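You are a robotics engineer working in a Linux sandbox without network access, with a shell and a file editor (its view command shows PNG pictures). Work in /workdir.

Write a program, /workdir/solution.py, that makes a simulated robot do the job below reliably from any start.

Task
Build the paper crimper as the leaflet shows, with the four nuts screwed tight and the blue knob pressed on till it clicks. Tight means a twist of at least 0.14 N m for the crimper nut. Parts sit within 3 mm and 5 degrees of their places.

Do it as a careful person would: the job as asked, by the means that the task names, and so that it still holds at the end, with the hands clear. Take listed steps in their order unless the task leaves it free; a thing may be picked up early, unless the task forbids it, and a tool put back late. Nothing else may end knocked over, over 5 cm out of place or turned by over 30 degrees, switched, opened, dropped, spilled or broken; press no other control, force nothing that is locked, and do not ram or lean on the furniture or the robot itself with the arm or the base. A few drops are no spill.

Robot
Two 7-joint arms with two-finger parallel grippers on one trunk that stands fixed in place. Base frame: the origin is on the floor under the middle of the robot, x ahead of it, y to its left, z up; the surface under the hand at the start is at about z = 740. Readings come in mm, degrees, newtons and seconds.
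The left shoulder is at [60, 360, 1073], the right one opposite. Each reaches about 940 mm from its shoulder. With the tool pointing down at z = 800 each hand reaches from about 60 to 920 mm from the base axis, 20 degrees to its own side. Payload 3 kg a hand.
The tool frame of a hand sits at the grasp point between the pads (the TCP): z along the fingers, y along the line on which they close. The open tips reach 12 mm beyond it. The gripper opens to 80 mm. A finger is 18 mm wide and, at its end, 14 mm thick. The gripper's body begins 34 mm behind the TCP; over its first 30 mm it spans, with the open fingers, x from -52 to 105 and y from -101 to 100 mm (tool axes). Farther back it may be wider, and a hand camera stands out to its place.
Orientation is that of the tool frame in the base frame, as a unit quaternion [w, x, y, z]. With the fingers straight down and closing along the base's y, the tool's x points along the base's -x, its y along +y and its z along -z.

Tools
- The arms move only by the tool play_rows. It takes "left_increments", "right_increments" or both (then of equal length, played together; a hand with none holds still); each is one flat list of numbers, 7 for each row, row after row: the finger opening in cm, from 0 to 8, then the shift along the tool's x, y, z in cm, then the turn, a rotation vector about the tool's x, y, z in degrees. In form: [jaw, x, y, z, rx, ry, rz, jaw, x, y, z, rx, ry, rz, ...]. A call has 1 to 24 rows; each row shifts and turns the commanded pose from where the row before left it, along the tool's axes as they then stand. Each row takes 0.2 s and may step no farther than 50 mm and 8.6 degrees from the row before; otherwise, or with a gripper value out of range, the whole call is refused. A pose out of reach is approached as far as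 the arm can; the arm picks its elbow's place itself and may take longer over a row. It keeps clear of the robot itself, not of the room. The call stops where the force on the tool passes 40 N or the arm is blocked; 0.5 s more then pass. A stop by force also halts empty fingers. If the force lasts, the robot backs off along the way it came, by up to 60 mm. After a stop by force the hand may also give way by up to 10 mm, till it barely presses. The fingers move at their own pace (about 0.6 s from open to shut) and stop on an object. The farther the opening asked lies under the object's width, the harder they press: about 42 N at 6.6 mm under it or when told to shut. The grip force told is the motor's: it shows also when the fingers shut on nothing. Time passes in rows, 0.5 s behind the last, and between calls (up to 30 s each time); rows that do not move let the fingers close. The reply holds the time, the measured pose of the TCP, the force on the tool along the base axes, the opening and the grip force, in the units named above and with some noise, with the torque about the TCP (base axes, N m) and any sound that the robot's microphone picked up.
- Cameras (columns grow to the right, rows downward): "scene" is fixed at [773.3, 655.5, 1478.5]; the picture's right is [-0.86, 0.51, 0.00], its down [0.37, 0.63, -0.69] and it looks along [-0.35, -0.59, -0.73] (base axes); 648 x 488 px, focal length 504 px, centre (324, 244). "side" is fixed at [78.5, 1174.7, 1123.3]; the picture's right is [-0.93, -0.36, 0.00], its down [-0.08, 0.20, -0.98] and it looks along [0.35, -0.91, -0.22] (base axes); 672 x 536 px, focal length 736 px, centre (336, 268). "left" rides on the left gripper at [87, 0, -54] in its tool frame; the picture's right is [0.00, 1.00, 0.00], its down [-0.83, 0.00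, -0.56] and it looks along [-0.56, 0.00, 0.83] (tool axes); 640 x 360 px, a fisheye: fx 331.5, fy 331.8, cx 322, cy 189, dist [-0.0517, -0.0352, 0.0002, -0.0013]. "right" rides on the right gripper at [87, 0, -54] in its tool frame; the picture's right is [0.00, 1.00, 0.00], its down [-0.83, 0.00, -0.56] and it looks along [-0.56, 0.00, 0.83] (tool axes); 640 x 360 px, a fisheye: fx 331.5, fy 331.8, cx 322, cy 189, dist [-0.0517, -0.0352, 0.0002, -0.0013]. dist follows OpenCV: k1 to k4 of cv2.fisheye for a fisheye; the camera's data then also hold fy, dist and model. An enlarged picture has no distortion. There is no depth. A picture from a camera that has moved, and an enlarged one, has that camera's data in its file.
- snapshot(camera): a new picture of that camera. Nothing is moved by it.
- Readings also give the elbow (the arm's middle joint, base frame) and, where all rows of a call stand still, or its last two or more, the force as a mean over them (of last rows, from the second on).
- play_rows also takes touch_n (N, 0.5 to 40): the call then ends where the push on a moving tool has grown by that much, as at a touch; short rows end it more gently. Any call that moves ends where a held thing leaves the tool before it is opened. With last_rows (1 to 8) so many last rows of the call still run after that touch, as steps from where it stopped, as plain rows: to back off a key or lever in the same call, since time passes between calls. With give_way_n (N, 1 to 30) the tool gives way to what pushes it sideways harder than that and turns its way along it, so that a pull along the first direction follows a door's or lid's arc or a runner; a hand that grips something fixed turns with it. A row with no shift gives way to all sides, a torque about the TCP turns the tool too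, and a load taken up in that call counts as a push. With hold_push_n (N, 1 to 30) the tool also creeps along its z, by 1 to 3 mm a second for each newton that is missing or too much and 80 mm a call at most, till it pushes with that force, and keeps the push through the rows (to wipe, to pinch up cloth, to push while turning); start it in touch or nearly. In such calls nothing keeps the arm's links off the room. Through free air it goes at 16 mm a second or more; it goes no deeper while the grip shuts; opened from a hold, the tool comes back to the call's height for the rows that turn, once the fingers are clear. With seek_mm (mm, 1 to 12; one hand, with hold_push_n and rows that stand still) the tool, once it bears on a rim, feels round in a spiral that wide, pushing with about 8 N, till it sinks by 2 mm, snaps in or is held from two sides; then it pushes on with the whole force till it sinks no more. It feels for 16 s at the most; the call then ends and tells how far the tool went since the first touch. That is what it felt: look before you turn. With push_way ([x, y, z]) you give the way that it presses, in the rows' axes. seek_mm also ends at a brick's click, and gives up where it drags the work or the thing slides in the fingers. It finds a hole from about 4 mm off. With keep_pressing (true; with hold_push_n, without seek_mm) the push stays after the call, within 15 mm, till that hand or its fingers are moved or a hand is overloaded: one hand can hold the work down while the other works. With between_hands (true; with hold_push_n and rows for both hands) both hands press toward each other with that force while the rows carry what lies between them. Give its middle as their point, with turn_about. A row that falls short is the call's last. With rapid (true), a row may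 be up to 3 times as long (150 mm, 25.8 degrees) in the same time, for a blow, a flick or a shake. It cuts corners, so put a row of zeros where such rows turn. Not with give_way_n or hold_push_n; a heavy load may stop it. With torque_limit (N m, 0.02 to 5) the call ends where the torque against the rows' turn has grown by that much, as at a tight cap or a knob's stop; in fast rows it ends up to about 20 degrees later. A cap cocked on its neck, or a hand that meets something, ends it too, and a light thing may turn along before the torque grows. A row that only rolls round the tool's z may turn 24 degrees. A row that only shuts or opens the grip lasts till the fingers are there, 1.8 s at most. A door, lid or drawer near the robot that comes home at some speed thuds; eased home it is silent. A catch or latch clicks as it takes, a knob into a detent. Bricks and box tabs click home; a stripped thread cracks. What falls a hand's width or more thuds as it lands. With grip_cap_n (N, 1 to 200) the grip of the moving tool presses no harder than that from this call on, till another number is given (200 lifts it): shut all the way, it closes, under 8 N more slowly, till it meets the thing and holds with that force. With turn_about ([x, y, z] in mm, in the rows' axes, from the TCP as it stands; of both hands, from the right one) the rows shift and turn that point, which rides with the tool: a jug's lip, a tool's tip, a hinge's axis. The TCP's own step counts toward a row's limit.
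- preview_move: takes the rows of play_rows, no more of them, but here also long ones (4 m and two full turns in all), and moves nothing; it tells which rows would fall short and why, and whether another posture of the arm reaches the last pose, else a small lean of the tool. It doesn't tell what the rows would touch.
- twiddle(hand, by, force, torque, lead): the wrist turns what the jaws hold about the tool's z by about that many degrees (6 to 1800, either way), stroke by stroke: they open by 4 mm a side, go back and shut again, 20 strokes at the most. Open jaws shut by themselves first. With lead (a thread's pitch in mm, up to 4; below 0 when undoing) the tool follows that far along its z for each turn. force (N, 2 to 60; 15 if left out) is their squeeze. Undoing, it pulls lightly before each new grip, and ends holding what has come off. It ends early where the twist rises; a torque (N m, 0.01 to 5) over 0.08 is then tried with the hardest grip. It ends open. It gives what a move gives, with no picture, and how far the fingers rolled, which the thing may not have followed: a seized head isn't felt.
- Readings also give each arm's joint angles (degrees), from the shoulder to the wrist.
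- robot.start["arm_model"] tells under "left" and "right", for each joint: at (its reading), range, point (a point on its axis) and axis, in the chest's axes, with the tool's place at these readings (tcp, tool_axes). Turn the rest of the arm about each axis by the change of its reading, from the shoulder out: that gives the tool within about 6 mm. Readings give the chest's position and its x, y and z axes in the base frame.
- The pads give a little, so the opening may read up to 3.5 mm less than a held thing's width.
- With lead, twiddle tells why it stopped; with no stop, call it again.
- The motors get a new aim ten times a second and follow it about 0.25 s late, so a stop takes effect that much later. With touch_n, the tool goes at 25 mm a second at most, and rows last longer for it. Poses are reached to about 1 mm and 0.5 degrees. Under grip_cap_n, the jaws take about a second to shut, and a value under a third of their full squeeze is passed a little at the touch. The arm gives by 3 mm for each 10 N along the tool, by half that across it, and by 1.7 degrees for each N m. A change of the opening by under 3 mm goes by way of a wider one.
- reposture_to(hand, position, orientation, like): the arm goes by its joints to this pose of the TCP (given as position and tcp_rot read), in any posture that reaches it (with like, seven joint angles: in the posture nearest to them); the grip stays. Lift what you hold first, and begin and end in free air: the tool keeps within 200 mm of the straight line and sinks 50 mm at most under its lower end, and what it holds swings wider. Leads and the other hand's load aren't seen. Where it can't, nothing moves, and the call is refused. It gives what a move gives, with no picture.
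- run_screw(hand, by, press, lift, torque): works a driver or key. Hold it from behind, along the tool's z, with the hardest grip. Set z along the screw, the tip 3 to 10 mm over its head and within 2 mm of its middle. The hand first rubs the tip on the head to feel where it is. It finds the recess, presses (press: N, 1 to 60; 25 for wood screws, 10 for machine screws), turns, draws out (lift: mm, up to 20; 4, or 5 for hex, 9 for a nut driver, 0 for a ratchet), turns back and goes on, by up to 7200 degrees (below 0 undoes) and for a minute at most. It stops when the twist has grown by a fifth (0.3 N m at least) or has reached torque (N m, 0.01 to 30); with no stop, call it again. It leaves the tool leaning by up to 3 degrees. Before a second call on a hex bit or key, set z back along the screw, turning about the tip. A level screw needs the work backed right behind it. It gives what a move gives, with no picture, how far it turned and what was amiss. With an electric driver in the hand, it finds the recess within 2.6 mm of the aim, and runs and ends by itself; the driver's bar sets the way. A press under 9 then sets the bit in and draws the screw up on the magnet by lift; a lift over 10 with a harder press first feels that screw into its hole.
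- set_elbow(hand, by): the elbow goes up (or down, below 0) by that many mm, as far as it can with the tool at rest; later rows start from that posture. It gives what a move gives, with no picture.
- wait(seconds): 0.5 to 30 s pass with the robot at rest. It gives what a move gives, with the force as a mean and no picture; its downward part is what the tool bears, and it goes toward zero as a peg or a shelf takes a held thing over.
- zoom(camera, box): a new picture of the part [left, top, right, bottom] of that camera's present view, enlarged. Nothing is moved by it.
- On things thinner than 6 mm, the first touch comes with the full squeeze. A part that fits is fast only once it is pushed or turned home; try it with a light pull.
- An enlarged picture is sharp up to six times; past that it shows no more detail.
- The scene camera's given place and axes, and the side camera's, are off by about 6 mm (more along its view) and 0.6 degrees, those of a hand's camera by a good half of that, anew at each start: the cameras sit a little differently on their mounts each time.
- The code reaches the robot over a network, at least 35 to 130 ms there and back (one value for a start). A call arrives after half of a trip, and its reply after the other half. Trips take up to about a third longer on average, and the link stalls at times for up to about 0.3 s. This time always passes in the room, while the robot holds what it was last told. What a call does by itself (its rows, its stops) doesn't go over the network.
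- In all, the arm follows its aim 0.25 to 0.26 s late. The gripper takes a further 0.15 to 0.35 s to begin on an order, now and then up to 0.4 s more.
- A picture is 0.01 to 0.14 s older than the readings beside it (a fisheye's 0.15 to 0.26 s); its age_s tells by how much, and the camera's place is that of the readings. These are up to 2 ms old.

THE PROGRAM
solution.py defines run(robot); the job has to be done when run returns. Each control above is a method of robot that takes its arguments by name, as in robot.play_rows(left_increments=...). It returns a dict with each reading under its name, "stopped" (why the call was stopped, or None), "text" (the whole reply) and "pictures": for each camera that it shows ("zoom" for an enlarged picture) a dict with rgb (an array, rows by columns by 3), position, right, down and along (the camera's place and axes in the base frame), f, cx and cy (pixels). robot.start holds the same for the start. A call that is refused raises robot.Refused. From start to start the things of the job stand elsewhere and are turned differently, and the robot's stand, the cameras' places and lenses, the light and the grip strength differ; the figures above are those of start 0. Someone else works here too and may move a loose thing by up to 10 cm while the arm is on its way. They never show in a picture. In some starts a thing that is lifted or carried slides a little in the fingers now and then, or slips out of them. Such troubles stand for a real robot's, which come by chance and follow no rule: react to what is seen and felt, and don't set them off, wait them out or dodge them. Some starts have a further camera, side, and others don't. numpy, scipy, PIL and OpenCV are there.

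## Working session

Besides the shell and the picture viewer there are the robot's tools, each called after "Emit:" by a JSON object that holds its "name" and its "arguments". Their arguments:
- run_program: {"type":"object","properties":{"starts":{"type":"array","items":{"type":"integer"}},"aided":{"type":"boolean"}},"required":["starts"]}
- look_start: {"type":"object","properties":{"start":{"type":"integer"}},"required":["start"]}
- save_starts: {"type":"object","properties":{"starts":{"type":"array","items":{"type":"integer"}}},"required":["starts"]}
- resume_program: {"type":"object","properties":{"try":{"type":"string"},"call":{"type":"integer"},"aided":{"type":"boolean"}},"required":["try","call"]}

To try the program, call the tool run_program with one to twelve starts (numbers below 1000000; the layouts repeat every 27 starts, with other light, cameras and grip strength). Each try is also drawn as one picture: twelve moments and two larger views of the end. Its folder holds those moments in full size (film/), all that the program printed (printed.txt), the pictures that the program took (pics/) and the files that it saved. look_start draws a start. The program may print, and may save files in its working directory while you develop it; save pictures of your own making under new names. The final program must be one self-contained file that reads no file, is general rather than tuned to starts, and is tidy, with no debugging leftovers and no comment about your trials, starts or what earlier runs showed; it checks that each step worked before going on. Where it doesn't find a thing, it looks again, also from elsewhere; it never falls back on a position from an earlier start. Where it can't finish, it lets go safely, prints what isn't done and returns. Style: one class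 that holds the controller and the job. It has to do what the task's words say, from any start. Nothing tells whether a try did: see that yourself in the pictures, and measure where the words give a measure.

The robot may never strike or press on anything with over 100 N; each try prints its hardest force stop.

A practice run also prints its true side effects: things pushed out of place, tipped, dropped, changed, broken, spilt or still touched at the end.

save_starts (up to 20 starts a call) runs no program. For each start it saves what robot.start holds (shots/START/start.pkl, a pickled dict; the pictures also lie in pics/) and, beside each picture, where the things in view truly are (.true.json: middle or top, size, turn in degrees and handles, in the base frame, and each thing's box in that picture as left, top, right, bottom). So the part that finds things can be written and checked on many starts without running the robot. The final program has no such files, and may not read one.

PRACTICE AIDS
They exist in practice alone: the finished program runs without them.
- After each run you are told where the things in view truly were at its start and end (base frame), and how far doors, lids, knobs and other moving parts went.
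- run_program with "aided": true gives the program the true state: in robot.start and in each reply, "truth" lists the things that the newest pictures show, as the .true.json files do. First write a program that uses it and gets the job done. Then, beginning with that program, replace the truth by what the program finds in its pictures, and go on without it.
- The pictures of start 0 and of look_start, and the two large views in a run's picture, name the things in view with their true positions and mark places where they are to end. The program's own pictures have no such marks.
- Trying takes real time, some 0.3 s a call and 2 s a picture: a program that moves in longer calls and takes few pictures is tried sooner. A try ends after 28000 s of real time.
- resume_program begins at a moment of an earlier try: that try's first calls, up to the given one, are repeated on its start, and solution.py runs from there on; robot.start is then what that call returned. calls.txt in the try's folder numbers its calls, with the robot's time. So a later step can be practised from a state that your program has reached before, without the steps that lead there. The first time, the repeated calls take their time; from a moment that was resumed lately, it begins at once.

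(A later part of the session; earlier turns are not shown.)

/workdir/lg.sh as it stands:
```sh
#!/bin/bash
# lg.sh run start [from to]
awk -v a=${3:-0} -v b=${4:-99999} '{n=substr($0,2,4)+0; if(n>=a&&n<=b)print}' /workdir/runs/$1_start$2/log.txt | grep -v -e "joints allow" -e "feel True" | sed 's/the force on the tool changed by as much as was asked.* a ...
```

Emit:
{"name": "run_program", "arguments": {"starts": [0,2,3,7,8,12,15,18,22,24,1,21], "aided": true}}

```text
start 0: the program ran to its end; ended at 1953 s after 1336 calls; force stops 0; side effects: none; picture: runs/018_start0/film.png
truly, at the start (base frame, mm): lower bearing middle [434.0, 193.0, 761.0], turned 70.0 degrees; lower bearing middle [582.0, 190.0, 761.0], turned 96.0 degrees; drive roller middle [438.0, -328.0, 768.0], turned -177.0 degrees; middle bearing middle [436.0, -31.0, 762.0], turned -120.0 degrees; middle bearing middle [365.0, 261.0, 753.0], turned 177.0 degrees; top roller middle [508.0, -315.0, 768.0], turned -179.0 degrees; bearing cap middle [427.0, 81.0, 757.0], turned 93.0 degrees; bearing cap middle [727.0, 335.0, 748.0], turned 130.0 degrees; crimper nut middle [658.0, 211.0, 756.0], turned -2.0 degrees; crimper nut middle [427.0, 311.0, 750.0], turned 7.0 degrees; crimper nut middle [549.0, 46.0, 756.0], turned -175.0 degrees; crimper nut middle [410.0, -94.0, 756.0], turned 179.0 degrees; winding knob middle [637.0, -202.0, 764.0], turned -59.0 degrees; crimper base middle [548.0, -80.0, 798.0], turned -90.0 degrees; paper crimper board middle [548.0, -80.0, 755.0], turned -90.0 degrees; paper crimper leaflet middle [810.0, -68.0, 873.0], turned -90.0 degrees
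truly, at the end (base frame, mm): lower bearing middle [546.0, -140.0, 775.0], turned -91.0 degrees; lower bearing middle [548.0, -16.0, 775.0], turned 89.0 degrees; drive roller middle [547.0, -90.0, 787.0], turned -168.0 degrees; middle bearing middle [547.0, -140.0, 800.0], turned 89.0 degrees; middle bearing middle [548.0, -16.0, 800.0], turned 89.0 degrees; top roller middle [548.0, -77.0, 814.0], turned 179.0 degrees; bearing cap middle [546.0, -140.0, 822.0], turned -91.0 degrees; bearing cap middle [548.0, -16.0, 822.0], turned 89.0 degrees; crimper nut middle [573.0, -17.0, 838.0], turned -24.0 degrees; crimper nut middle [521.0, -140.0, 838.0], turned -69.0 degrees; crimper nut middle [523.0, -16.0, 838.0], turned -157.0 degrees; crimper nut middle [571.0, -141.0, 838.0], turned 149.0 degrees; winding knob middle [546.0, -179.0, 787.0], turned 179.0 degrees
The paper crimper is built.
setbacks 0 done 13 t 1953.0

start 2: the program ran to its end; ended at 2323 s after 1472 calls; force stops 7, the hardest at 50 N; side effects: none; picture: runs/018_start2/film.png
truly, at the start (base frame, mm): lower bearing middle [586.0, 166.0, 761.0], turned -118.0 degrees; lower bearing middle [440.0, 434.0, 752.0], turned 101.0 degrees; drive roller middle [388.0, -278.0, 768.0], turned -177.0 degrees; middle bearing middle [538.0, 439.0, 753.0], turned -118.0 degrees; middle bearing middle [607.0, 373.0, 753.0], turned -83.0 degrees; top roller middle [458.0, -265.0, 768.0], turned -179.0 degrees; bearing cap middle [370.0, 218.0, 757.0], turned 139.0 degrees; bearing cap middle [450.0, 177.0, 757.0], turned 167.0 degrees; crimper nut middle [500.0, 80.0, 756.0], turned -100.0 degrees; crimper nut middle [736.0, 233.0, 747.0], turned 1.0 degrees; crimper nut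 middle [628.0, -17.0, 756.0], turned 95.0 degrees; crimper nut middle [343.0, 27.0, 756.0], turned -137.0 degrees; winding knob middle [415.0, -72.0, 764.0], turned 85.0 degrees; crimper base middle [498.0, -30.0, 798.0], turned -90.0 degrees; paper crimper leaflet middle [758.0, -30.0, 873.0], turned -90.0 degrees; paper crimper board middle [498.0, -30.0, 755.0], turned -90.0 degrees
truly, at the end (base frame, mm): lower bearing middle [498.0, 30.0, 775.0], turned -91.0 degrees; lower bearing middle [495.0, -94.0, 775.0], turned -91.0 degrees; drive roller middle [496.0, -45.0, 787.0], turned -179.0 degrees; middle bearing middle [495.0, -94.0, 800.0], turned 89.0 degrees; middle bearing middle [498.0, 31.0, 800.0], turned -91.0 degrees; top roller middle [497.0, -33.0, 814.0], turned -179.0 degrees; bearing cap middle [495.0, -94.0, 822.0], turned 89.0 degrees; bearing cap middle [498.0, 29.0, 822.0], turned -91.0 degrees; crimper nut middle [470.0, -93.0, 838.0], turned -112.0 degrees; crimper nut middle [523.0, 30.0, 838.0], turned -47.0 degrees; crimper nut middle [520.0, -94.0, 838.0], turned 125.0 degrees; crimper nut middle [473.0, 31.0, 838.0], turned 150.0 degrees; winding knob middle [415.0, -72.0, 764.0], turned 85.0 degrees
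Stopped: the right hand did not get where it was sent. Not done: knob
setbacks 7 done 12 t 2322.6

start 3: the program ran to its end; ended at 2075 s after 1424 calls; force stops 0; side effects: none; picture: runs/018_start3/film.png
truly, at the start (base frame, mm): lower bearing middle [358.0, 398.0, 752.0], turned -32.0 degrees; lower bearing middle [563.0, 60.0, 761.0], turned 142.0 degrees; drive roller middle [338.0, -278.0, 768.0], turned -177.0 degrees; middle bearing middle [256.0, 158.0, 748.0], turned 33.0 degrees; middle bearing middle [499.0, 343.0, 761.0], turned 178.0 degrees; top roller middle [408.0, -265.0, 768.0], turned -179.0 degrees; bearing cap middle [444.0, 413.0, 748.0], turned -21.0 degrees; bearing cap middle [456.0, 206.0, 757.0], turned -127.0 degrees; crimper nut middle [602.0, 336.0, 756.0], turned 74.0 degrees; crimper nut middle [326.0, 46.0, 756.0], turned 79.0 degrees; crimper nut middle [569.0, 210.0, 756.0], turned 135.0 degrees; crimper nut middle [341.0, 113.0, 756.0], turned -24.0 degrees; winding knob middle [568.0, -108.0, 764.0], turned -116.0 degrees; crimper base middle [448.0, -30.0, 798.0], turned -90.0 degrees; paper crimper board middle [448.0, -30.0, 755.0], turned -90.0 degrees; paper crimper leaflet middle [716.0, -33.0, 873.0], turned -89.0 degrees
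truly, at the end (base frame, mm): lower bearing middle [445.0, -93.0, 775.0], turned 89.0 degrees; lower bearing middle [448.0, 32.0, 775.0], turned 89.0 degrees; drive roller middle [446.0, -43.0, 787.0], turned -169.0 degrees; middle bearing middle [445.0, -93.0, 800.0], turned 89.0 degrees; middle bearing middle [448.0, 32.0, 800.0], turned -91.0 degrees; top roller middle [447.0, -30.0, 814.0], turned 179.0 degrees; bearing cap middle [445.0, -92.0, 822.0], turned -91.0 degrees; bearing cap middle [448.0, 31.0, 822.0], turned -91.0 degrees; crimper nut middle [420.0, -93.0, 838.0], turned -18.0 degrees; crimper nut middle [422.0, 31.0, 838.0], turned 20.0 degrees; crimper nut middle [472.0, 31.0, 838.0], turned 159.0 degrees; crimper nut middle [470.0, -93.0, 838.0], turned -54.0 degrees; winding knob middle [445.0, -131.0, 787.0], turned -1.0 degrees
The paper crimper is built.
setbacks 0 done 13 t 2074.6

start 7: the program ran to its end; ended at 3813 s after 2177 calls; force stops 0; side effects: none; picture: runs/018_start7/film.png
truly, at the start (base frame, mm): lower bearing middle [445.0, 127.0, 761.0], turned -61.0 degrees; lower bearing middle [317.0, -106.0, 761.0], turned 64.0 degrees; drive roller middle [338.0, -278.0, 768.0], turned -177.0 degrees; middle bearing middle [384.0, 257.0, 762.0], turned -77.0 degrees; middle bearing middle [309.0, 178.0, 762.0], turned 23.0 degrees; top roller middle [408.0, -265.0, 768.0], turned -179.0 degrees; bearing cap middle [314.0, 10.0, 757.0], turned -109.0 degrees; bearing cap middle [537.0, 67.0, 757.0], turned -153.0 degrees; crimper nut middle [514.0, 412.0, 747.0], turned 83.0 degrees; crimper nut middle [266.0, 87.0, 747.0], turned -103.0 degrees; crimper nut middle [383.0, 349.0, 750.0], turned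 -122.0 degrees; crimper nut middle [466.0, -150.0, 756.0], turned 99.0 degrees; winding knob middle [557.0, -17.0, 764.0], turned 166.0 degrees; paper crimper leaflet middle [716.0, -51.0, 873.0], turned -88.0 degrees; crimper base middle [448.0, -30.0, 798.0], turned -90.0 degrees; paper crimper board middle [448.0, -30.0, 755.0], turned -90.0 degrees
truly, at the end (base frame, mm): lower bearing middle [445.0, -91.0, 775.0], turned -91.0 degrees; lower bearing middle [448.0, 33.0, 775.0], turned 89.0 degrees; drive roller middle [447.0, -43.0, 787.0], turned -179.0 degrees; middle bearing middle [446.0, -91.0, 800.0], turned 89.0 degrees; middle bearing middle [448.0, 32.0, 800.0], turned 89.0 degrees; top roller middle [448.0, -29.0, 814.0], turned 178.0 degrees; bearing cap middle [446.0, -91.0, 822.0], turned 89.0 degrees; bearing cap middle [449.0, 32.0, 822.0], turned -91.0 degrees; crimper nut middle [473.0, 32.0, 838.0], turned 14.0 degrees; crimper nut middle [423.0, 33.0, 838.0], turned -55.0 degrees; crimper nut middle [420.0, -91.0, 838.0], turned -22.0 degrees; crimper nut middle [470.0, -92.0, 838.0], turned 104.0 degrees; winding knob middle [434.0, 174.0, 764.0], turned -60.0 degrees
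Stopped: no knob can be taken up. Not done: knob
setbacks 8 done 12 t 3813.3

start 8: the program ran to its end; ended at 1909 s after 1336 calls; force stops 0; side effects: none; picture: runs/018_start8/film.png
truly, at the start (base frame, mm): lower bearing middle [539.0, 336.0, 761.0], turned -105.0 degrees; lower bearing middle [515.0, 39.0, 761.0], turned -58.0 degrees; drive roller middle [538.0, -278.0, 768.0], turned -177.0 degrees; middle bearing middle [638.0, 321.0, 762.0], turned 158.0 degrees; middle bearing middle [767.0, 387.0, 753.0], turned 45.0 degrees; top roller middle [608.0, -265.0, 768.0], turned -179.0 degrees; bearing cap middle [515.0, 215.0, 757.0], turned 71.0 degrees; bearing cap middle [785.0, 91.0, 757.0], turned -179.0 degrees; crimper nut middle [516.0, 425.0, 747.0], turned 172.0 degrees; crimper nut middle [556.0, 112.0, 756.0], turned 168.0 degrees; crimper nut middle [654.0, 127.0, 756.0], turned -60.0 degrees; crimper nut middle [801.0, 255.0, 756.0], turned -171.0 degrees; winding knob middle [686.0, -288.0, 764.0], turned 140.0 degrees; crimper base middle [648.0, -30.0, 798.0], turned -90.0 degrees; paper crimper board middle [648.0, -30.0, 755.0], turned -90.0 degrees; paper crimper leaflet middle [908.0, -30.0, 873.0], turned -90.0 degrees
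truly, at the end (base frame, mm): lower bearing middle [647.0, 32.0, 775.0], turned -90.0 degrees; lower bearing middle [646.0, -92.0, 775.0], turned -90.0 degrees; drive roller middle [646.0, -43.0, 787.0], turned -168.0 degrees; middle bearing middle [647.0, 31.0, 800.0], turned -90.0 degrees; middle bearing middle [646.0, -92.0, 800.0], turned 90.0 degrees; top roller middle [646.0, -30.0, 814.0], turned 180.0 degrees; bearing cap middle [646.0, 31.0, 822.0], turned 90.0 degrees; bearing cap middle [646.0, -92.0, 822.0], turned 90.0 degrees; crimper nut middle [671.0, -92.0, 838.0], turned -30.0 degrees; crimper nut middle [671.0, 32.0, 838.0], turned -159.0 degrees; crimper nut middle [621.0, 32.0, 838.0], turned -97.0 degrees; crimper nut middle [621.0, -92.0, 838.0], turned 150.0 degrees; winding knob middle [645.0, -131.0, 787.0], turned 0.0 degrees
The paper crimper is built.
setbacks 2 done 13 t 1909.0

start 12: the program ran to its end; ended at 2020 s after 1433 calls; force stops 0; side effects: none; picture: runs/018_start12/film.png
truly, at the start (base frame, mm): lower bearing middle [311.0, 286.0, 761.0], turned -112.0 degrees; lower bearing middle [312.0, 385.0, 752.0], turned 139.0 degrees; drive roller middle [338.0, -278.0, 768.0], turned -177.0 degrees; middle bearing middle [622.0, 301.0, 760.0], turned -56.0 degrees; middle bearing middle [407.0, 135.0, 762.0], turned -97.0 degrees; top roller middle [408.0, -265.0, 768.0], turned -179.0 degrees; bearing cap middle [270.0, 170.0, 748.0], turned 14.0 degrees; bearing cap middle [296.0, 50.0, 757.0], turned -4.0 degrees; crimper nut middle [548.0, -24.0, 756.0], turned -177.0 degrees; crimper nut middle [503.0, 211.0, 756.0], turned 142.0 degrees; crimper nut middle [684.0, 246.0, 747.0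], turned -46.0 degrees; crimper nut middle [397.0, 422.0, 747.0], turned 93.0 degrees; winding knob middle [502.0, -285.0, 764.0], turned 16.0 degrees; paper crimper leaflet middle [708.0, -30.0, 873.0], turned -90.0 degrees; crimper base middle [448.0, -30.0, 798.0], turned -90.0 degrees; paper crimper board middle [448.0, -30.0, 755.0], turned -90.0 degrees
truly, at the end (base frame, mm): lower bearing middle [446.0, 32.0, 775.0], turned -90.0 degrees; lower bearing middle [446.0, -93.0, 775.0], turned -90.0 degrees; drive roller middle [446.0, -42.0, 787.0], turned -169.0 degrees; middle bearing middle [446.0, 32.0, 800.0], turned -90.0 degrees; middle bearing middle [446.0, -93.0, 800.0], turned 90.0 degrees; top roller middle [446.0, -29.0, 814.0], turned 178.0 degrees; bearing cap middle [447.0, 32.0, 822.0], turned -91.0 degrees; bearing cap middle [446.0, -92.0, 822.0], turned -90.0 degrees; crimper nut middle [421.0, 32.0, 838.0], turned 110.0 degrees; crimper nut middle [471.0, 31.0, 838.0], turned 126.0 degrees; crimper nut middle [470.0, -93.0, 838.0], turned -97.0 degrees; crimper nut middle [420.0, -92.0, 838.0], turned -59.0 degrees; winding knob middle [446.0, -130.0, 787.0], turned 180.0 degrees
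The paper crimper is built.
setbacks 3 done 13 t 2019.9

start 15: the program ran to its end; ended at 2129 s after 1438 calls; force stops 0; side effects: none; picture: runs/018_start15/film.png
truly, at the start (base frame, mm): lower bearing middle [263.0, 16.0, 752.0], turned 177.0 degrees; lower bearing middle [599.0, 327.0, 761.0], turned -40.0 degrees; drive roller middle [338.0, -278.0, 768.0], turned -177.0 degrees; middle bearing middle [445.0, 201.0, 762.0], turned 149.0 degrees; middle bearing middle [255.0, 290.0, 748.0], turned 116.0 degrees; top roller middle [408.0, -265.0, 768.0], turned -178.0 degrees; bearing cap middle [584.0, 141.0, 757.0], turned 2.0 degrees; bearing cap middle [462.0, 389.0, 748.0], turned 140.0 degrees; crimper nut middle [537.0, 370.0, 747.0], turned -52.0 degrees; crimper nut middle [328.0, 99.0, 756.0], turned -112.0 degrees; crimper nut middle [357.0, 400.0, 747.0], turned 129.0 degrees; crimper nut middle [535.0, -11.0, 756.0], turned -15.0 degrees; winding knob middle [562.0, -309.0, 764.0], turned -141.0 degrees; crimper base middle [448.0, -30.0, 798.0], turned -90.0 degrees; paper crimper leaflet middle [715.0, -22.0, 873.0], turned -89.0 degrees; paper crimper board middle [448.0, -30.0, 755.0], turned -90.0 degrees
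truly, at the end (base frame, mm): lower bearing middle [447.0, -92.0, 775.0], turned 90.0 degrees; lower bearing middle [447.0, 32.0, 775.0], turned 90.0 degrees; drive roller middle [447.0, -42.0, 787.0], turned -167.0 degrees; middle bearing middle [446.0, 32.0, 800.0], turned -90.0 degrees; middle bearing middle [446.0, -92.0, 800.0], turned -90.0 degrees; top roller middle [446.0, -30.0, 814.0], turned -178.0 degrees; bearing cap middle [446.0, 32.0, 822.0], turned -90.0 degrees; bearing cap middle [447.0, -92.0, 822.0], turned 90.0 degrees; crimper nut middle [422.0, -93.0, 838.0], turned -55.0 degrees; crimper nut middle [421.0, 31.0, 838.0], turned -163.0 degrees; crimper nut middle [472.0, -92.0, 838.0], turned -21.0 degrees; crimper nut middle [471.0, 32.0, 838.0], turned 75.0 degrees; winding knob middle [447.0, -131.0, 787.0], turned 0.0 degrees
The paper crimper is built.
setbacks 1 done 13 t 2129.2

start 18: the program ran to its end; ended at 1954 s after 1406 calls; force stops 0; side effects: none; picture: runs/018_start18/film.png
truly, at the start (base frame, mm): lower bearing middle [394.0, 133.0, 761.0], turned -98.0 degrees; lower bearing middle [522.0, 377.0, 748.0], turned 47.0 degrees; drive roller middle [388.0, -278.0, 768.0], turned -177.0 degrees; middle bearing middle [602.0, 11.0, 762.0], turned 40.0 degrees; middle bearing middle [638.0, 241.0, 762.0], turned 171.0 degrees; top roller middle [458.0, -265.0, 768.0], turned -179.0 degrees; bearing cap middle [373.0, 260.0, 757.0], turned 119.0 degrees; bearing cap middle [314.0, -26.0, 748.0], turned 47.0 degrees; crimper nut middle [413.0, 27.0, 756.0], turned 92.0 degrees; crimper nut middle [507.0, 190.0, 756.0], turned -37.0 degrees; crimper nut middle [444.0, 238.0, 756.0], turned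 126.0 degrees; crimper nut middle [703.0, 216.0, 747.0], turned 113.0 degrees; winding knob middle [478.0, 95.0, 764.0], turned 141.0 degrees; crimper base middle [498.0, -30.0, 798.0], turned -90.0 degrees; paper crimper board middle [498.0, -30.0, 755.0], turned -90.0 degrees; paper crimper leaflet middle [758.0, -30.0, 873.0], turned -90.0 degrees
truly, at the end (base frame, mm): lower bearing middle [495.0, -91.0, 775.0], turned 90.0 degrees; lower bearing middle [497.0, 34.0, 775.0], turned 89.0 degrees; drive roller middle [496.0, -41.0, 787.0], turned -167.0 degrees; middle bearing middle [495.0, -90.0, 800.0], turned -90.0 degrees; middle bearing middle [496.0, 33.0, 800.0], turned -91.0 degrees; top roller middle [495.0, -29.0, 814.0], turned -178.0 degrees; bearing cap middle [495.0, -91.0, 822.0], turned 90.0 degrees; bearing cap middle [496.0, 33.0, 822.0], turned 89.0 degrees; crimper nut middle [472.0, 34.0, 838.0], turned 23.0 degrees; crimper nut middle [470.0, -90.0, 838.0], turned 33.0 degrees; crimper nut middle [522.0, 33.0, 838.0], turned 67.0 degrees; crimper nut middle [520.0, -91.0, 838.0], turned -141.0 degrees; winding knob middle [495.0, -130.0, 787.0], turned 180.0 degrees
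The paper crimper is built.
setbacks 4 done 13 t 1954.2

start 22: the program ran to its end; ended at 1996 s after 1379 calls; force stops 0; side effects: none; picture: runs/018_start22/film.png
truly, at the start (base frame, mm): lower bearing middle [410.0, 61.0, 761.0], turned -34.0 degrees; lower bearing middle [499.0, 246.0, 760.0], turned -2.0 degrees; drive roller middle [388.0, -378.0, 768.0], turned -177.0 degrees; middle bearing middle [390.0, -99.0, 762.0], turned -154.0 degrees; middle bearing middle [591.0, 293.0, 753.0], turned 31.0 degrees; top roller middle [458.0, -365.0, 768.0], turned -179.0 degrees; bearing cap middle [652.0, 116.0, 757.0], turned -66.0 degrees; bearing cap middle [584.0, 16.0, 757.0], turned -111.0 degrees; crimper nut middle [456.0, 278.0, 747.0], turned 78.0 degrees; crimper nut middle [357.0, -16.0, 756.0], turned 138.0 degrees; crimper nut middle [612.0, -83.0, 756.0], turned 120.0 degrees; crimper nut middle [340.0, 167.0, 756.0], turned 9.0 degrees; winding knob middle [608.0, -278.0, 764.0], turned -44.0 degrees; crimper base middle [498.0, -130.0, 798.0], turned -90.0 degrees; paper crimper board middle [498.0, -130.0, 755.0], turned -90.0 degrees; paper crimper leaflet middle [758.0, -130.0, 873.0], turned -90.0 degrees
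truly, at the end (base frame, mm): lower bearing middle [497.0, -191.0, 775.0], turned -91.0 degrees; lower bearing middle [497.0, -67.0, 775.0], turned 90.0 degrees; drive roller middle [497.0, -142.0, 787.0], turned -168.0 degrees; middle bearing middle [497.0, -68.0, 800.0], turned -91.0 degrees; middle bearing middle [496.0, -192.0, 800.0], turned 89.0 degrees; top roller middle [497.0, -130.0, 814.0], turned -178.0 degrees; bearing cap middle [497.0, -68.0, 822.0], turned -91.0 degrees; bearing cap middle [497.0, -191.0, 822.0], turned -91.0 degrees; crimper nut middle [472.0, -192.0, 838.0], turned 174.0 degrees; crimper nut middle [473.0, -68.0, 838.0], turned 152.0 degrees; crimper nut middle [522.0, -192.0, 838.0], turned 61.0 degrees; crimper nut middle [523.0, -68.0, 838.0], turned 16.0 degrees; winding knob middle [496.0, -231.0, 787.0], turned 180.0 degrees; crimper base middle [497.0, -130.0, 798.0], turned -90.0 degrees; paper crimper board middle [499.0, -130.0, 755.0], turned -90.0 degrees
The paper crimper is built.
setbacks 1 done 13 t 1996.4

start 24: the program ran to its end; ended at 2628 s after 1834 calls; force stops 1, the hardest at 45 N; side effects: none; picture: runs/018_start24/film.png
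truly, at the start (base frame, mm): lower bearing middle [605.0, 184.0, 761.0], turned -18.0 degrees; lower bearing middle [556.0, 51.0, 761.0], turned 80.0 degrees; drive roller middle [388.0, -378.0, 768.0], turned -177.0 degrees; middle bearing middle [456.0, 15.0, 762.0], turned 123.0 degrees; middle bearing middle [668.0, 299.0, 753.0], turned 128.0 degrees; top roller middle [458.0, -365.0, 768.0], turned -179.0 degrees; bearing cap middle [334.0, 136.0, 756.0], turned -42.0 degrees; bearing cap middle [441.0, 140.0, 757.0], turned -132.0 degrees; crimper nut middle [516.0, 252.0, 747.0], turned 71.0 degrees; crimper nut middle [376.0, -20.0, 756.0], turned 144.0 degrees; crimper nut middle [513.0, 315.0, 747.0], turned 164.0 degrees; crimper nut middle [625.0, 26.0, 756.0], turned -87.0 degrees; winding knob middle [407.0, -154.0, 764.0], turned -16.0 degrees; crimper base middle [498.0, -130.0, 798.0], turned -90.0 degrees; paper crimper board middle [498.0, -130.0, 755.0], turned -90.0 degrees; paper crimper leaflet middle [760.0, -121.0, 873.0], turned -89.0 degrees
truly, at the end (base frame, mm): lower bearing middle [500.0, -68.0, 775.0], turned 89.0 degrees; lower bearing middle [498.0, -191.0, 775.0], turned -91.0 degrees; drive roller middle [499.0, -142.0, 787.0], turned -179.0 degrees; middle bearing middle [500.0, -68.0, 800.0], turned 89.0 degrees; middle bearing middle [498.0, -191.0, 800.0], turned -91.0 degrees; top roller middle [499.0, -129.0, 814.0], turned 179.0 degrees; bearing cap middle [500.0, -68.0, 822.0], turned -91.0 degrees; bearing cap middle [498.0, -192.0, 822.0], turned 89.0 degrees; crimper nut middle [472.0, -191.0, 838.0], turned 156.0 degrees; crimper nut middle [524.0, -68.0, 838.0], turned 105.0 degrees; crimper nut middle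 [522.0, -192.0, 838.0], turned -157.0 degrees; crimper nut middle [474.0, -67.0, 838.0], turned -165.0 degrees; winding knob middle [497.0, -259.0, 769.0], turned 180.0 degrees; crimper base middle [498.0, -130.0, 798.0], turned -91.0 degrees; paper crimper board middle [499.0, -130.0, 755.0], turned -90.0 degrees
Stopped: no knob was found. Not done: knob
setbacks 7 done 12 t 2627.6

start 1: the program ran to its end; ended at 1854 s after 1278 calls; force stops 0; side effects: none; picture: runs/018_start1/film.png
truly, at the start (base frame, mm): lower bearing middle [703.0, 328.0, 761.0], turned 113.0 degrees; lower bearing middle [434.0, -52.0, 761.0], turned -84.0 degrees; drive roller middle [438.0, -228.0, 768.0], turned -177.0 degrees; middle bearing middle [670.0, 196.0, 762.0], turned -16.0 degrees; middle bearing middle [448.0, 87.0, 762.0], turned 105.0 degrees; top roller middle [508.0, -215.0, 768.0], turned -179.0 degrees; bearing cap middle [416.0, 211.0, 757.0], turned -61.0 degrees; bearing cap middle [644.0, 467.0, 748.0], turned 97.0 degrees; crimper nut middle [417.0, 440.0, 747.0], turned 99.0 degrees; crimper nut middle [508.0, 341.0, 756.0], turned -135.0 degrees; crimper nut middle [420.0, 319.0, 756.0], turned 174.0 degrees; crimper nut middle [532.0, 419.0, 747.0], turned 79.0 degrees; winding knob middle [638.0, -61.0, 764.0], turned -49.0 degrees; paper crimper leaflet middle [814.0, 32.0, 873.0], turned -90.0 degrees; crimper base middle [548.0, 20.0, 798.0], turned -90.0 degrees; paper crimper board middle [548.0, 20.0, 755.0], turned -90.0 degrees
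truly, at the end (base frame, mm): lower bearing middle [547.0, 83.0, 775.0], turned 89.0 degrees; lower bearing middle [546.0, -41.0, 775.0], turned -90.0 degrees; drive roller middle [546.0, 8.0, 787.0], turned -168.0 degrees; middle bearing middle [547.0, 82.0, 800.0], turned -90.0 degrees; middle bearing middle [546.0, -41.0, 800.0], turned 90.0 degrees; top roller middle [547.0, 21.0, 814.0], turned 180.0 degrees; bearing cap middle [547.0, 83.0, 822.0], turned 90.0 degrees; bearing cap middle [546.0, -40.0, 822.0], turned 90.0 degrees; crimper nut middle [571.0, -41.0, 838.0], turned 52.0 degrees; crimper nut middle [572.0, 83.0, 838.0], turned 150.0 degrees; crimper nut middle [522.0, 83.0, 838.0], turned 80.0 degrees; crimper nut middle [521.0, -41.0, 838.0], turned 96.0 degrees; winding knob middle [545.0, -80.0, 787.0], turned 179.0 degrees
The paper crimper is built.
setbacks 0 done 13 t 1854.2

start 21: the program ran to its end; ended at 2002 s after 1381 calls; force stops 0; side effects: none; picture: runs/018_start21/film.png
truly, at the start (base frame, mm): lower bearing middle [511.0, 134.0, 761.0], turned -8.0 degrees; lower bearing middle [475.0, 39.0, 761.0], turned 115.0 degrees; drive roller middle [338.0, -328.0, 768.0], turned -177.0 degrees; middle bearing middle [249.0, 209.0, 748.0], turned -8.0 degrees; middle bearing middle [564.0, 102.0, 762.0], turned -14.0 degrees; top roller middle [408.0, -315.0, 768.0], turned -179.0 degrees; bearing cap middle [396.0, 158.0, 757.0], turned 100.0 degrees; bearing cap middle [497.0, 336.0, 748.0], turned 119.0 degrees; crimper nut middle [360.0, -9.0, 756.0], turned -61.0 degrees; crimper nut middle [566.0, 220.0, 756.0], turned 25.0 degrees; crimper nut middle [542.0, 2.0, 756.0], turned -180.0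 degrees; crimper nut middle [521.0, -191.0, 756.0], turned 85.0 degrees; winding knob middle [574.0, -239.0, 764.0], turned 172.0 degrees; paper crimper leaflet middle [708.0, -80.0, 873.0], turned -90.0 degrees; crimper base middle [448.0, -80.0, 798.0], turned -90.0 degrees; paper crimper board middle [448.0, -80.0, 755.0], turned -90.0 degrees
truly, at the end (base frame, mm): lower bearing middle [447.0, -14.0, 775.0], turned 89.0 degrees; lower bearing middle [444.0, -137.0, 775.0], turned 89.0 degrees; drive roller middle [445.0, -88.0, 787.0], turned -167.0 degrees; middle bearing middle [444.0, -139.0, 800.0], turned 89.0 degrees; middle bearing middle [447.0, -14.0, 800.0], turned -91.0 degrees; top roller middle [446.0, -78.0, 814.0], turned -176.0 degrees; bearing cap middle [444.0, -139.0, 822.0], turned -91.0 degrees; bearing cap middle [447.0, -15.0, 822.0], turned 89.0 degrees; crimper nut middle [419.0, -138.0, 838.0], turned -57.0 degrees; crimper nut middle [469.0, -139.0, 838.0], turned -115.0 degrees; crimper nut middle [421.0, -14.0, 838.0], turned -155.0 degrees; crimper nut middle [471.0, -15.0, 838.0], turned 67.0 degrees; winding knob middle [443.0, -177.0, 787.0], turned -1.0 degrees
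The paper crimper is built.
setbacks 1 done 13 t 2002.4
```

```bash
cd /workdir; for n in 0 2 3 7 8 12 15 18 22 24 1 21; do echo == $n; grep -e SETBACK runs/018_start$n/log.txt | cut -c1-170; done; grep -h PROBE runs/018_start*/log.txt | cut -c15-170
```

```text
== 0
== 2
[ 820 1528.4] SETBACK the left hand did not get where it was sent
[ 845 1589.1] SETBACK the left hand did not get where it was sent
[ 865 1642.6] SETBACK the right hand did not get where it was sent
[ 913 1732.3] SETBACK the left hand did not get where it was sent
[ 933 1785.4] SETBACK the right hand did not get where it was sent
[ 982 1876.7] SETBACK the left hand did not get where it was sent
[1002 1928.2] SETBACK the right hand did not get where it was sent
== 3
== 7
[ 589  863.1] SETBACK a finger met something beside the nut
[ 854 1629.9] SETBACK the knob is no longer where it was
[ 986 1898.3] SETBACK no knob can be taken up
[1121 2178.0] SETBACK no knob can be taken up
[1290 2519.8] SETBACK no knob can be taken up
[1433 2821.0] SETBACK no knob can be taken up
[1582 3119.6] SETBACK no knob can be taken up
[1708 3388.1] SETBACK no knob can be taken up
== 8
[ 535  716.4] SETBACK the nut is not held as it should be
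[ 638  959.1] SETBACK the nut is not held as it should be
== 12
[ 275  314.1] SETBACK the middle bearing is no longer where it was
[ 606  834.7] SETBACK the nut is not held as it should be
[ 889 1533.9] SETBACK the right hand was stopped on its way: stopped in row 8 (right hand): the held thing left the tool; the commanded pose is now the measured one
== 15
[ 882 1465.8] SETBACK the base is not where it was
== 18
[ 789 1251.3] SETBACK the base is not where it was
[ 794 1254.1] SETBACK the base is not where it was
[ 799 1257.0] SETBACK the base is not where it was
[ 830 1301.7] SETBACK the base is not where it was
== 22
[  26   25.5] SETBACK the base was not found
== 24
[ 802 1476.1] SETBACK the knob is no longer where it was
[ 880 1558.0] SETBACK the knob is not seen in its place
[ 987 1691.9] SETBACK no knob was found
[1096 1852.5] SETBACK no knob was found
[1176 1962.7] SETBACK no knob was found
[1281 2110.0] SETBACK no knob was found
[1363 2222.8] SETBACK no knob was found
== 1
== 21
[ 423  465.7] SETBACK the left hand was stopped on its way: stopped in row 9 (left hand): the held thing left the tool; the commanded pose is now the measured one
PROBE left grip 42.1 0.012 0.036 -0.200 -0.204 -0.188 -0.174 -0.112 -0.046 -0.020 -0.018 0.010 0.002 0.094 0.132 0.204 0.182 0.332 0.482
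PROBE left grip 41.8 0.006 0.042 0.012 0.080 0.054 -0.002 -0.044 0.006 0.008 0.008 -0.002 0.054 0.086 0.132 0.182 0.128 0.484 0.370
PROBE right grip 42.1 0.002 -0.034 -0.208 -0.218 -0.170 -0.144 -0.064 -0.028 -0.022 -0.020 -0.006 -0.012 -0.006 -0.020 0.024 0.032 0.062 0.116
PROBE right grip 42.1 0.000 0.072 0.078 0.112 0.034 -0.094 -0.080 0.010 0.020 0.012 0.006 0.008 0.088 0.162 0.154 0.168 0.440 0.336
PROBE left grip 26.4 -0.000 -0.040 -0.174 -0.182 -0.176 -0.128 0.008 -0.002 -0.004 -0.030 -0.014 0.022 -0.006 0.044 0.064 0.110 0.114 0.182
PROBE left grip 25.9 -0.010 -0.002 -0.096 -0.040 -0.004 0.030 0.010 -0.064 -0.034 -0.020 0.026 0.072 0.118 0.322 0.252 0.220 0.174 0.146
PROBE left grip 25.8 -0.002 -0.006 -0.180 -0.162 -0.152 -0.074 0.004 0.064 -0.154 -0.156 0.176 0.252 0.168 0.070 0.062 0.066 0.000 -0.022
PROBE left grip 25.9 -0.006 -0.026 -0.158 -0.158 -0.174 -0.108 -0.040 0.132 -0.154 -0.168 0.192 0.258 0.134 0.024 0.032 0.058 0.020 -0.012
PROBE left grip 33.7 0.006 0.012 -0.038 -0.048 -0.056 -0.028 0.156 -0.108 -0.108 -0.016 0.084 0.160 0.190 0.330 0.328 0.242 0.210 0.134
PROBE left grip 34.4 -0.004 0.068 0.034 0.106 0.132 -0.138 -0.038 -0.000 0.030 0.012 0.004 -0.048 0.054 0.160 0.174 0.156 0.264 0.342
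PROBE left grip 33.9 -0.002 0.010 -0.024 -0.154 -0.100 -0.040 0.028 -0.122 -0.108 -0.044 0.060 0.160 0.134 0.272 0.296 0.250 0.204 0.142
PROBE left grip 34.3 -0.002 0.036 -0.046 -0.070 -0.016 0.046 -0.126 -0.042 -0.024 0.024 0.002 0.046 0.168 0.186 0.366 0.234 0.320 0.226
PROBE left grip 23.3 0.004 0.012 -0.028 0.010 0.008 0.068 -0.144 -0.094 -0.058 -0.012 0.020 0.094 0.102 0.162 0.222 0.188 0.144 0.172
PROBE left grip 23.4 0.000 0.026 -0.136 -0.166 -0.164 -0.174 -0.088 -0.010 0.012 -0.022 -0.032 -0.018 0.010 0.022 0.084 0.098 0.144 0.228
PROBE left grip 22.8 0.012 0.090 0.140 0.162 -0.100 -0.154 -0.100 -0.070 0.012 0.012 -0.028 0.040 0.074 0.118 0.162 0.212 0.196 0.172
PROBE left grip 23.1 0.012 0.010 -0.076 -0.022 -0.020 0.012 -0.050 -0.150 -0.098 -0.022 0.040 0.058 0.162 0.256 0.262 0.196 0.172 0.126
PROBE left grip 32.1 0.002 0.012 0.002 0.014 0.108 0.034 -0.096 -0.046 0.026 -0.008 -0.004 0.008 0.086 0.130 0.200 0.208 0.404 0.350
PROBE left grip 32.0 0.012 0.106 0.074 -0.020 -0.158 -0.116 -0.054 -0.028 -0.024 0.002 -0.004 0.014 0.044 0.112 0.140 0.160 0.376 0.328
PROBE left grip 31.8 0.012 -0.008 -0.160 -0.086 -0.074 -0.076 0.036 -0.192 -0.148 -0.058 0.128 0.138 0.214 0.350 0.310 0.264 0.174 0.114
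PROBE left grip 31.8 -0.004 -0.008 -0.128 -0.092 -0.080 -0.004 -0.028 -0.140 -0.060 0.000 0.038 0.110 0.154 0.256 0.370 0.334 0.282 0.158
PROBE right grip 27.7 -0.008 -0.002 -0.206 -0.154 -0.088 -0.084 -0.024 0.130 -0.114 -0.044 0.122 0.166 0.270 0.138 0.134 0.134 0.054 0.042
PROBE right grip 27.9 0.000 -0.006 -0.222 -0.238 -0.200 -0.142 -0.096 -0.008 -0.012 0.010 -0.008 -0.032 -0.008 0.012 0.028 0.138 0.112 0.074
PROBE right grip 28.1 -0.000 0.000 -0.102 -0.084 -0.066 -0.004 0.078 -0.102 -0.014 0.022 0.028 0.118 0.162 0.274 0.266 0.226 0.160 0.128
PROBE right grip 28.0 -0.018 0.074 0.090 0.116 0.004 -0.182 -0.074 -0.012 0.026 -0.010 -0.014 0.054 0.048 0.170 0.182 0.160 0.284 0.262
PROBE left grip 21.1 0.002 0.026 0.026 0.042 0.076 -0.126 -0.108 -0.072 -0.010 0.008 -0.018 0.044 0.032 0.162 0.142 0.158 0.234 0.198
PROBE left grip 20.8 0.010 0.030 0.008 0.044 0.068 -0.170 -0.138 -0.078 0.010 -0.004 -0.026 0.070 0.124 0.144 0.154 0.202 0.204 0.176
PROBE left grip 20.8 0.008 0.032 0.070 0.112 0.056 -0.158 -0.092 -0.030 -0.006 0.006 -0.002 0.032 0.048 0.092 0.114 0.120 0.182 0.166
PROBE left grip 21.5 -0.014 -0.004 -0.036 -0.042 -0.016 0.024 -0.160 -0.138 -0.098 -0.020 0.032 0.110 0.174 0.228 0.208 0.160 0.158 0.126
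PROBE left grip 25.4 0.010 -0.112 -0.146 -0.174 -0.150 -0.112 0.032 0.010 0.014 -0.006 0.016 -0.026 -0.002 0.016 0.052 0.084 0.128 0.118
PROBE left grip 25.2 -0.010 -0.110 -0.190 -0.190 -0.210 -0.180 -0.104 0.018 -0.022 -0.008 -0.016 -0.018 0.024 0.110 0.098 0.146 0.188 0.176
PROBE right grip 24.9 0.006 -0.130 -0.158 -0.160 -0.162 -0.110 -0.064 -0.004 -0.026 0.000 -0.020 -0.002 0.006 0.094 0.114 0.178 0.112 0.154
PROBE right grip 25.1 -0.010 -0.008 -0.086 -0.086 -0.056 -0.018 0.098 -0.076 -0.072 -0.056 0.106 0.120 0.160 0.198 0.152 0.114 0.108 0.058
PROBE left grip 32.4 -0.012 -0.076 -0.164 -0.172 -0.172 -0.112 -0.056 -0.030 -0.022 -0.022 -0.004 -0.028 -0.034 0.008 0.006 0.028 0.140 0.106
PROBE left grip 32.0 -0.008 -0.044 -0.180 -0.190 -0.162 -0.116 -0.056 -0.014 -0.028 0.000 0.014 -0.018 0.002 0.022 0.058 0.078 0.136 0.046
PROBE right grip 32.7 -0.008 0.030 0.018 0.048 0.084 0.014 -0.110 -0.070 0.014 -0.004 -0.004 0.034 0.088 0.162 0.162 0.210 0.364 0.284
PROBE right grip 31.4 -0.000 0.056 0.064 0.150 0.116 -0.170 -0.094 -0.028 0.010 -0.002 0.012 0.040 0.082 0.126 0.194 0.194 0.284 0.336
PROBE left grip 41.5 -0.010 0.104 0.030 0.022 0.112 -0.042 -0.140 -0.024 0.006 0.012 -0.014 0.058 0.076 0.154 0.178 0.284 0.432 0.390
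PROBE left grip 42.4 -0.016 0.070 0.120 0.200 -0.024 -0.162 -0.068 -0.022 0.006 -0.010 -0.028 0.014 0.096 0.154 0.158 0.200 0.296 0.482
PROBE left grip 42.0 -0.010 0.012 -0.166 -0.140 -0.106 -0.078 0.028 -0.088 -0.092 -0.006 0.030 0.158 0.186 0.444 0.348 0.376 0.262 0.234
PROBE left grip 42.2 0.008 0.014 -0.062 -0.028 0.052 0.132 -0.156 -0.036 0.038 -0.006 -0.014 0.058 0.142 0.210 0.178 0.488 0.440 0.396
PROBE right grip 36.1 -0.002 -0.020 -0.204 -0.208 -0.212 -0.152 -0.074 -0.038 -0.004 -0.028 -0.008 -0.006 0.042 -0.060 -0.108 0.020 0.116 0.098
PROBE right grip 36.5 -0.006 0.052 -0.058 -0.020 -0.060 -0.004 -0.046 -0.148 -0.062 -0.018 0.042 0.138 0.166 0.396 0.316 0.324 0.254 0.208
PROBE right grip 35.8 0.000 -0.062 -0.162 -0.188 -0.154 -0.142 -0.054 -0.018 -0.012 -0.016 0.000 -0.016 0.010 -0.052 -0.092 0.036 0.066 0.108
PROBE right grip 35.6 0.002 0.070 0.086 0.102 0.020 -0.152 -0.052 0.002 0.006 -0.002 -0.016 0.018 0.120 0.168 0.190 0.154 0.434 0.404
PROBE left grip 36.9 -0.006 0.018 -0.144 -0.130 -0.152 -0.178 -0.124 -0.090 -0.016 -0.026 -0.008 0.014 0.034 0.082 0.100 0.112 0.374 0.388
PROBE left grip 36.7 -0.008 0.012 -0.168 -0.166 -0.160 -0.080 -0.008 0.010 0.002 0.024 -0.004 -0.022 0.042 0.086 0.140 0.146 0.186 0.182
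PROBE right grip 37.2 -0.004 -0.016 -0.214 -0.232 -0.204 -0.188 -0.112 -0.020 -0.004 -0.036 -0.014 -0.020 -0.030 -0.036 0.074 0.092 0.160 0.172
PROBE right grip 37.1 0.000 -0.008 -0.216 -0.202 -0.214 -0.174 -0.108 0.004 -0.024 -0.028 -0.012 -0.014 -0.028 0.024 0.084 0.104 0.156 0.180
```

```bash
cd /workdir; grep -h heard runs/018_start*/log.txt | sed 's/^.*heard/heard/' | cut -c1-60 | sort | uniq -c; ./lg.sh 018 2 800 870
```

```text
      2 heard: snap
[ 811 1486.0] lying score 0.53 off 5.7
[ 811 1486.0] inspect knob [415. -79.] sc 1.00 -> [414.4 -72.5 766.5] head -4.8 lean 2.0 | err [-0.6 -0.5 2.5] tyaw 85.0 ttilt 0
[ 811 1486.0] choose none 0.0s
[ 811 1486.0] choose none 48.1s
[ 816 1521.0] choose left w 40 cost 1.47 pick [ 412.2 -77.2 778.9 -109. 42.7 -16.9 0. ] place [437.1 182. 776.5 -82.2 -30.6 11.1 0. ] SPOT 1.2s
[ 820 1528.4] stopped: stopped in row 2 (left hand): the force on the tool passed its limit a at [413.5 -78.6 857. ] F [-0.4 -1.1 3.2]
[ 820 1528.4] SETBACK the left hand did not get where it was sent
[ 820 1528.4] STEP fill knob cpu 154 wall 3310
[ 821 1531.0] text play_rows stops so far: 1, the hardest at 42 N
[ 822 1534.2] text play_rows stops so far: 1, the hardest at 42 N
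[ 823 1536.6] text reposture_to stops so far: 1, the hardest at 42 N
[ 825 1538.9] text play_rows stops so far: 1, the hardest at 42 N
[ 826 1540.1] text reposture_to stops so far: 1, the hardest at 42 N
[ 827 1540.9] text play_rows stops so far: 1, the hardest at 42 N
[ 828 1541.7] text play_rows stops so far: 1, the hardest at 42 N
[ 831 1543.4] text play_rows stops so far: 1, the hardest at 42 N
[ 832 1544.2] text play_rows stops so far: 1, the hardest at 42 N
[ 833 1544.9] text play_rows stops so far: 1, the hardest at 42 N
[ 835 1544.9] lying score 0.54 off 6.3
[ 835 1544.9] inspect knob [415. -79.] sc 1.00 -> [414.2 -72.4 766.4] head -4.7 lean 2.0 | err [-0.8 -0.4 2.4] tyaw 85.0 ttilt 0
[ 835 1544.9] choose none 0.0s
[ 835 1544.9] choose none 46.5s
[ 836 1577.5] text play_rows stops so far: 1, the hardest at 42 N
[ 837 1578.8] text reposture_to stops so far: 1, the hardest at 42 N
[ 838 1580.0] text play_rows stops so far: 1, the hardest at 42 N
[ 840 1580.0] choose left w 40 cost 1.81 pick [ 412.1 -77.2 778.8 -109. 42.9 -16.8 0. ] place [437.1 182. 776.5 -82.2 -30.6 11.1 0. ] SPOT 2.3s
[ 841 1582.5] text play_rows stops so far: 1, the hardest at 42 N
[ 842 1583.9] text reposture_to stops so far: 1, the hardest at 42 N
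[ 843 1586.2] text play_rows stops so far: 1, the hardest at 42 N
[ 844 1587.9] text reposture_to stops so far: 1, the hardest at 42 N
[ 845 1589.1] stopped: stopped in row 2 (left hand): the force on the tool passed its limit a at [412.8 -78.7 857.5] F [-1.3 1.2 4.6]
[ 845 1589.1] SETBACK the left hand did not get where it was sent
[ 845 1589.1] STEP fill knob cpu 207 wall 3436
[ 846 1592.6] text play_rows stops so far: 2, the hardest at 42 N
[ 847 1595.7] text play_rows stops so far: 2, the hardest at 42 N
[ 848 1598.1] text reposture_to stops so far: 2, the hardest at 42 N
[ 850 1600.4] text play_rows stops so far: 2, the hardest at 42 N
[ 851 1601.6] text reposture_to stops so far: 2, the hardest at 42 N
[ 852 1602.4] text play_rows stops so far: 2, the hardest at 42 N
[ 853 1603.2] text play_rows stops so far: 2, the hardest at 42 N
[ 856 1604.9] text play_rows stops so far: 2, the hardest at 42 N
[ 857 1605.7] text play_rows stops so far: 2, the hardest at 42 N
[ 858 1606.4] text play_rows stops so far: 2, the hardest at 42 N
[ 860 1606.4] lying score 0.52 off 5.7
[ 860 1606.4] inspect knob [415. -79.] sc 1.00 -> [414.4 -72.4 766.4] head -4.8 lean 2.0 | err [-0.6 -0.4 2.4] tyaw 85.0 ttilt 0
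[ 860 1606.4] choose none 0.1s
[ 860 1606.4] choose none 36.9s
[ 862 1606.4] choose right w 40 cost 1.84 pick [ 412.3 -77.1 778.8 -109. 42.8 -16.9 0. ] place [437.1 160.4 776.5 82.2 30.6 11.1 -0. ] SPOT 1.8s
[ 863 1639.3] text play_rows stops so far: 2, the hardest at 42 N
[ 864 1641.5] text play_rows stops so far: 2, the hardest at 42 N
[ 865 1642.6] stopped: stopped in row 2 (right hand): the force on the tool passed its limit at [412.6 -75.6 857.1] F [-1.4 0. 4.3]
[ 865 1642.6] SETBACK the right hand did not get where it was sent
[ 865 1642.6] survey
[ 866 1645.2] text play_rows stops so far: 3, the hardest at 50 N
[ 867 1647.4] text play_rows stops so far: 3, the hardest at 50 N
[ 868 1648.2] text play_rows stops so far: 3, the hardest at 50 N
[ 870 1649.9] text play_rows stops so far: 3, the hardest at 50 N
```

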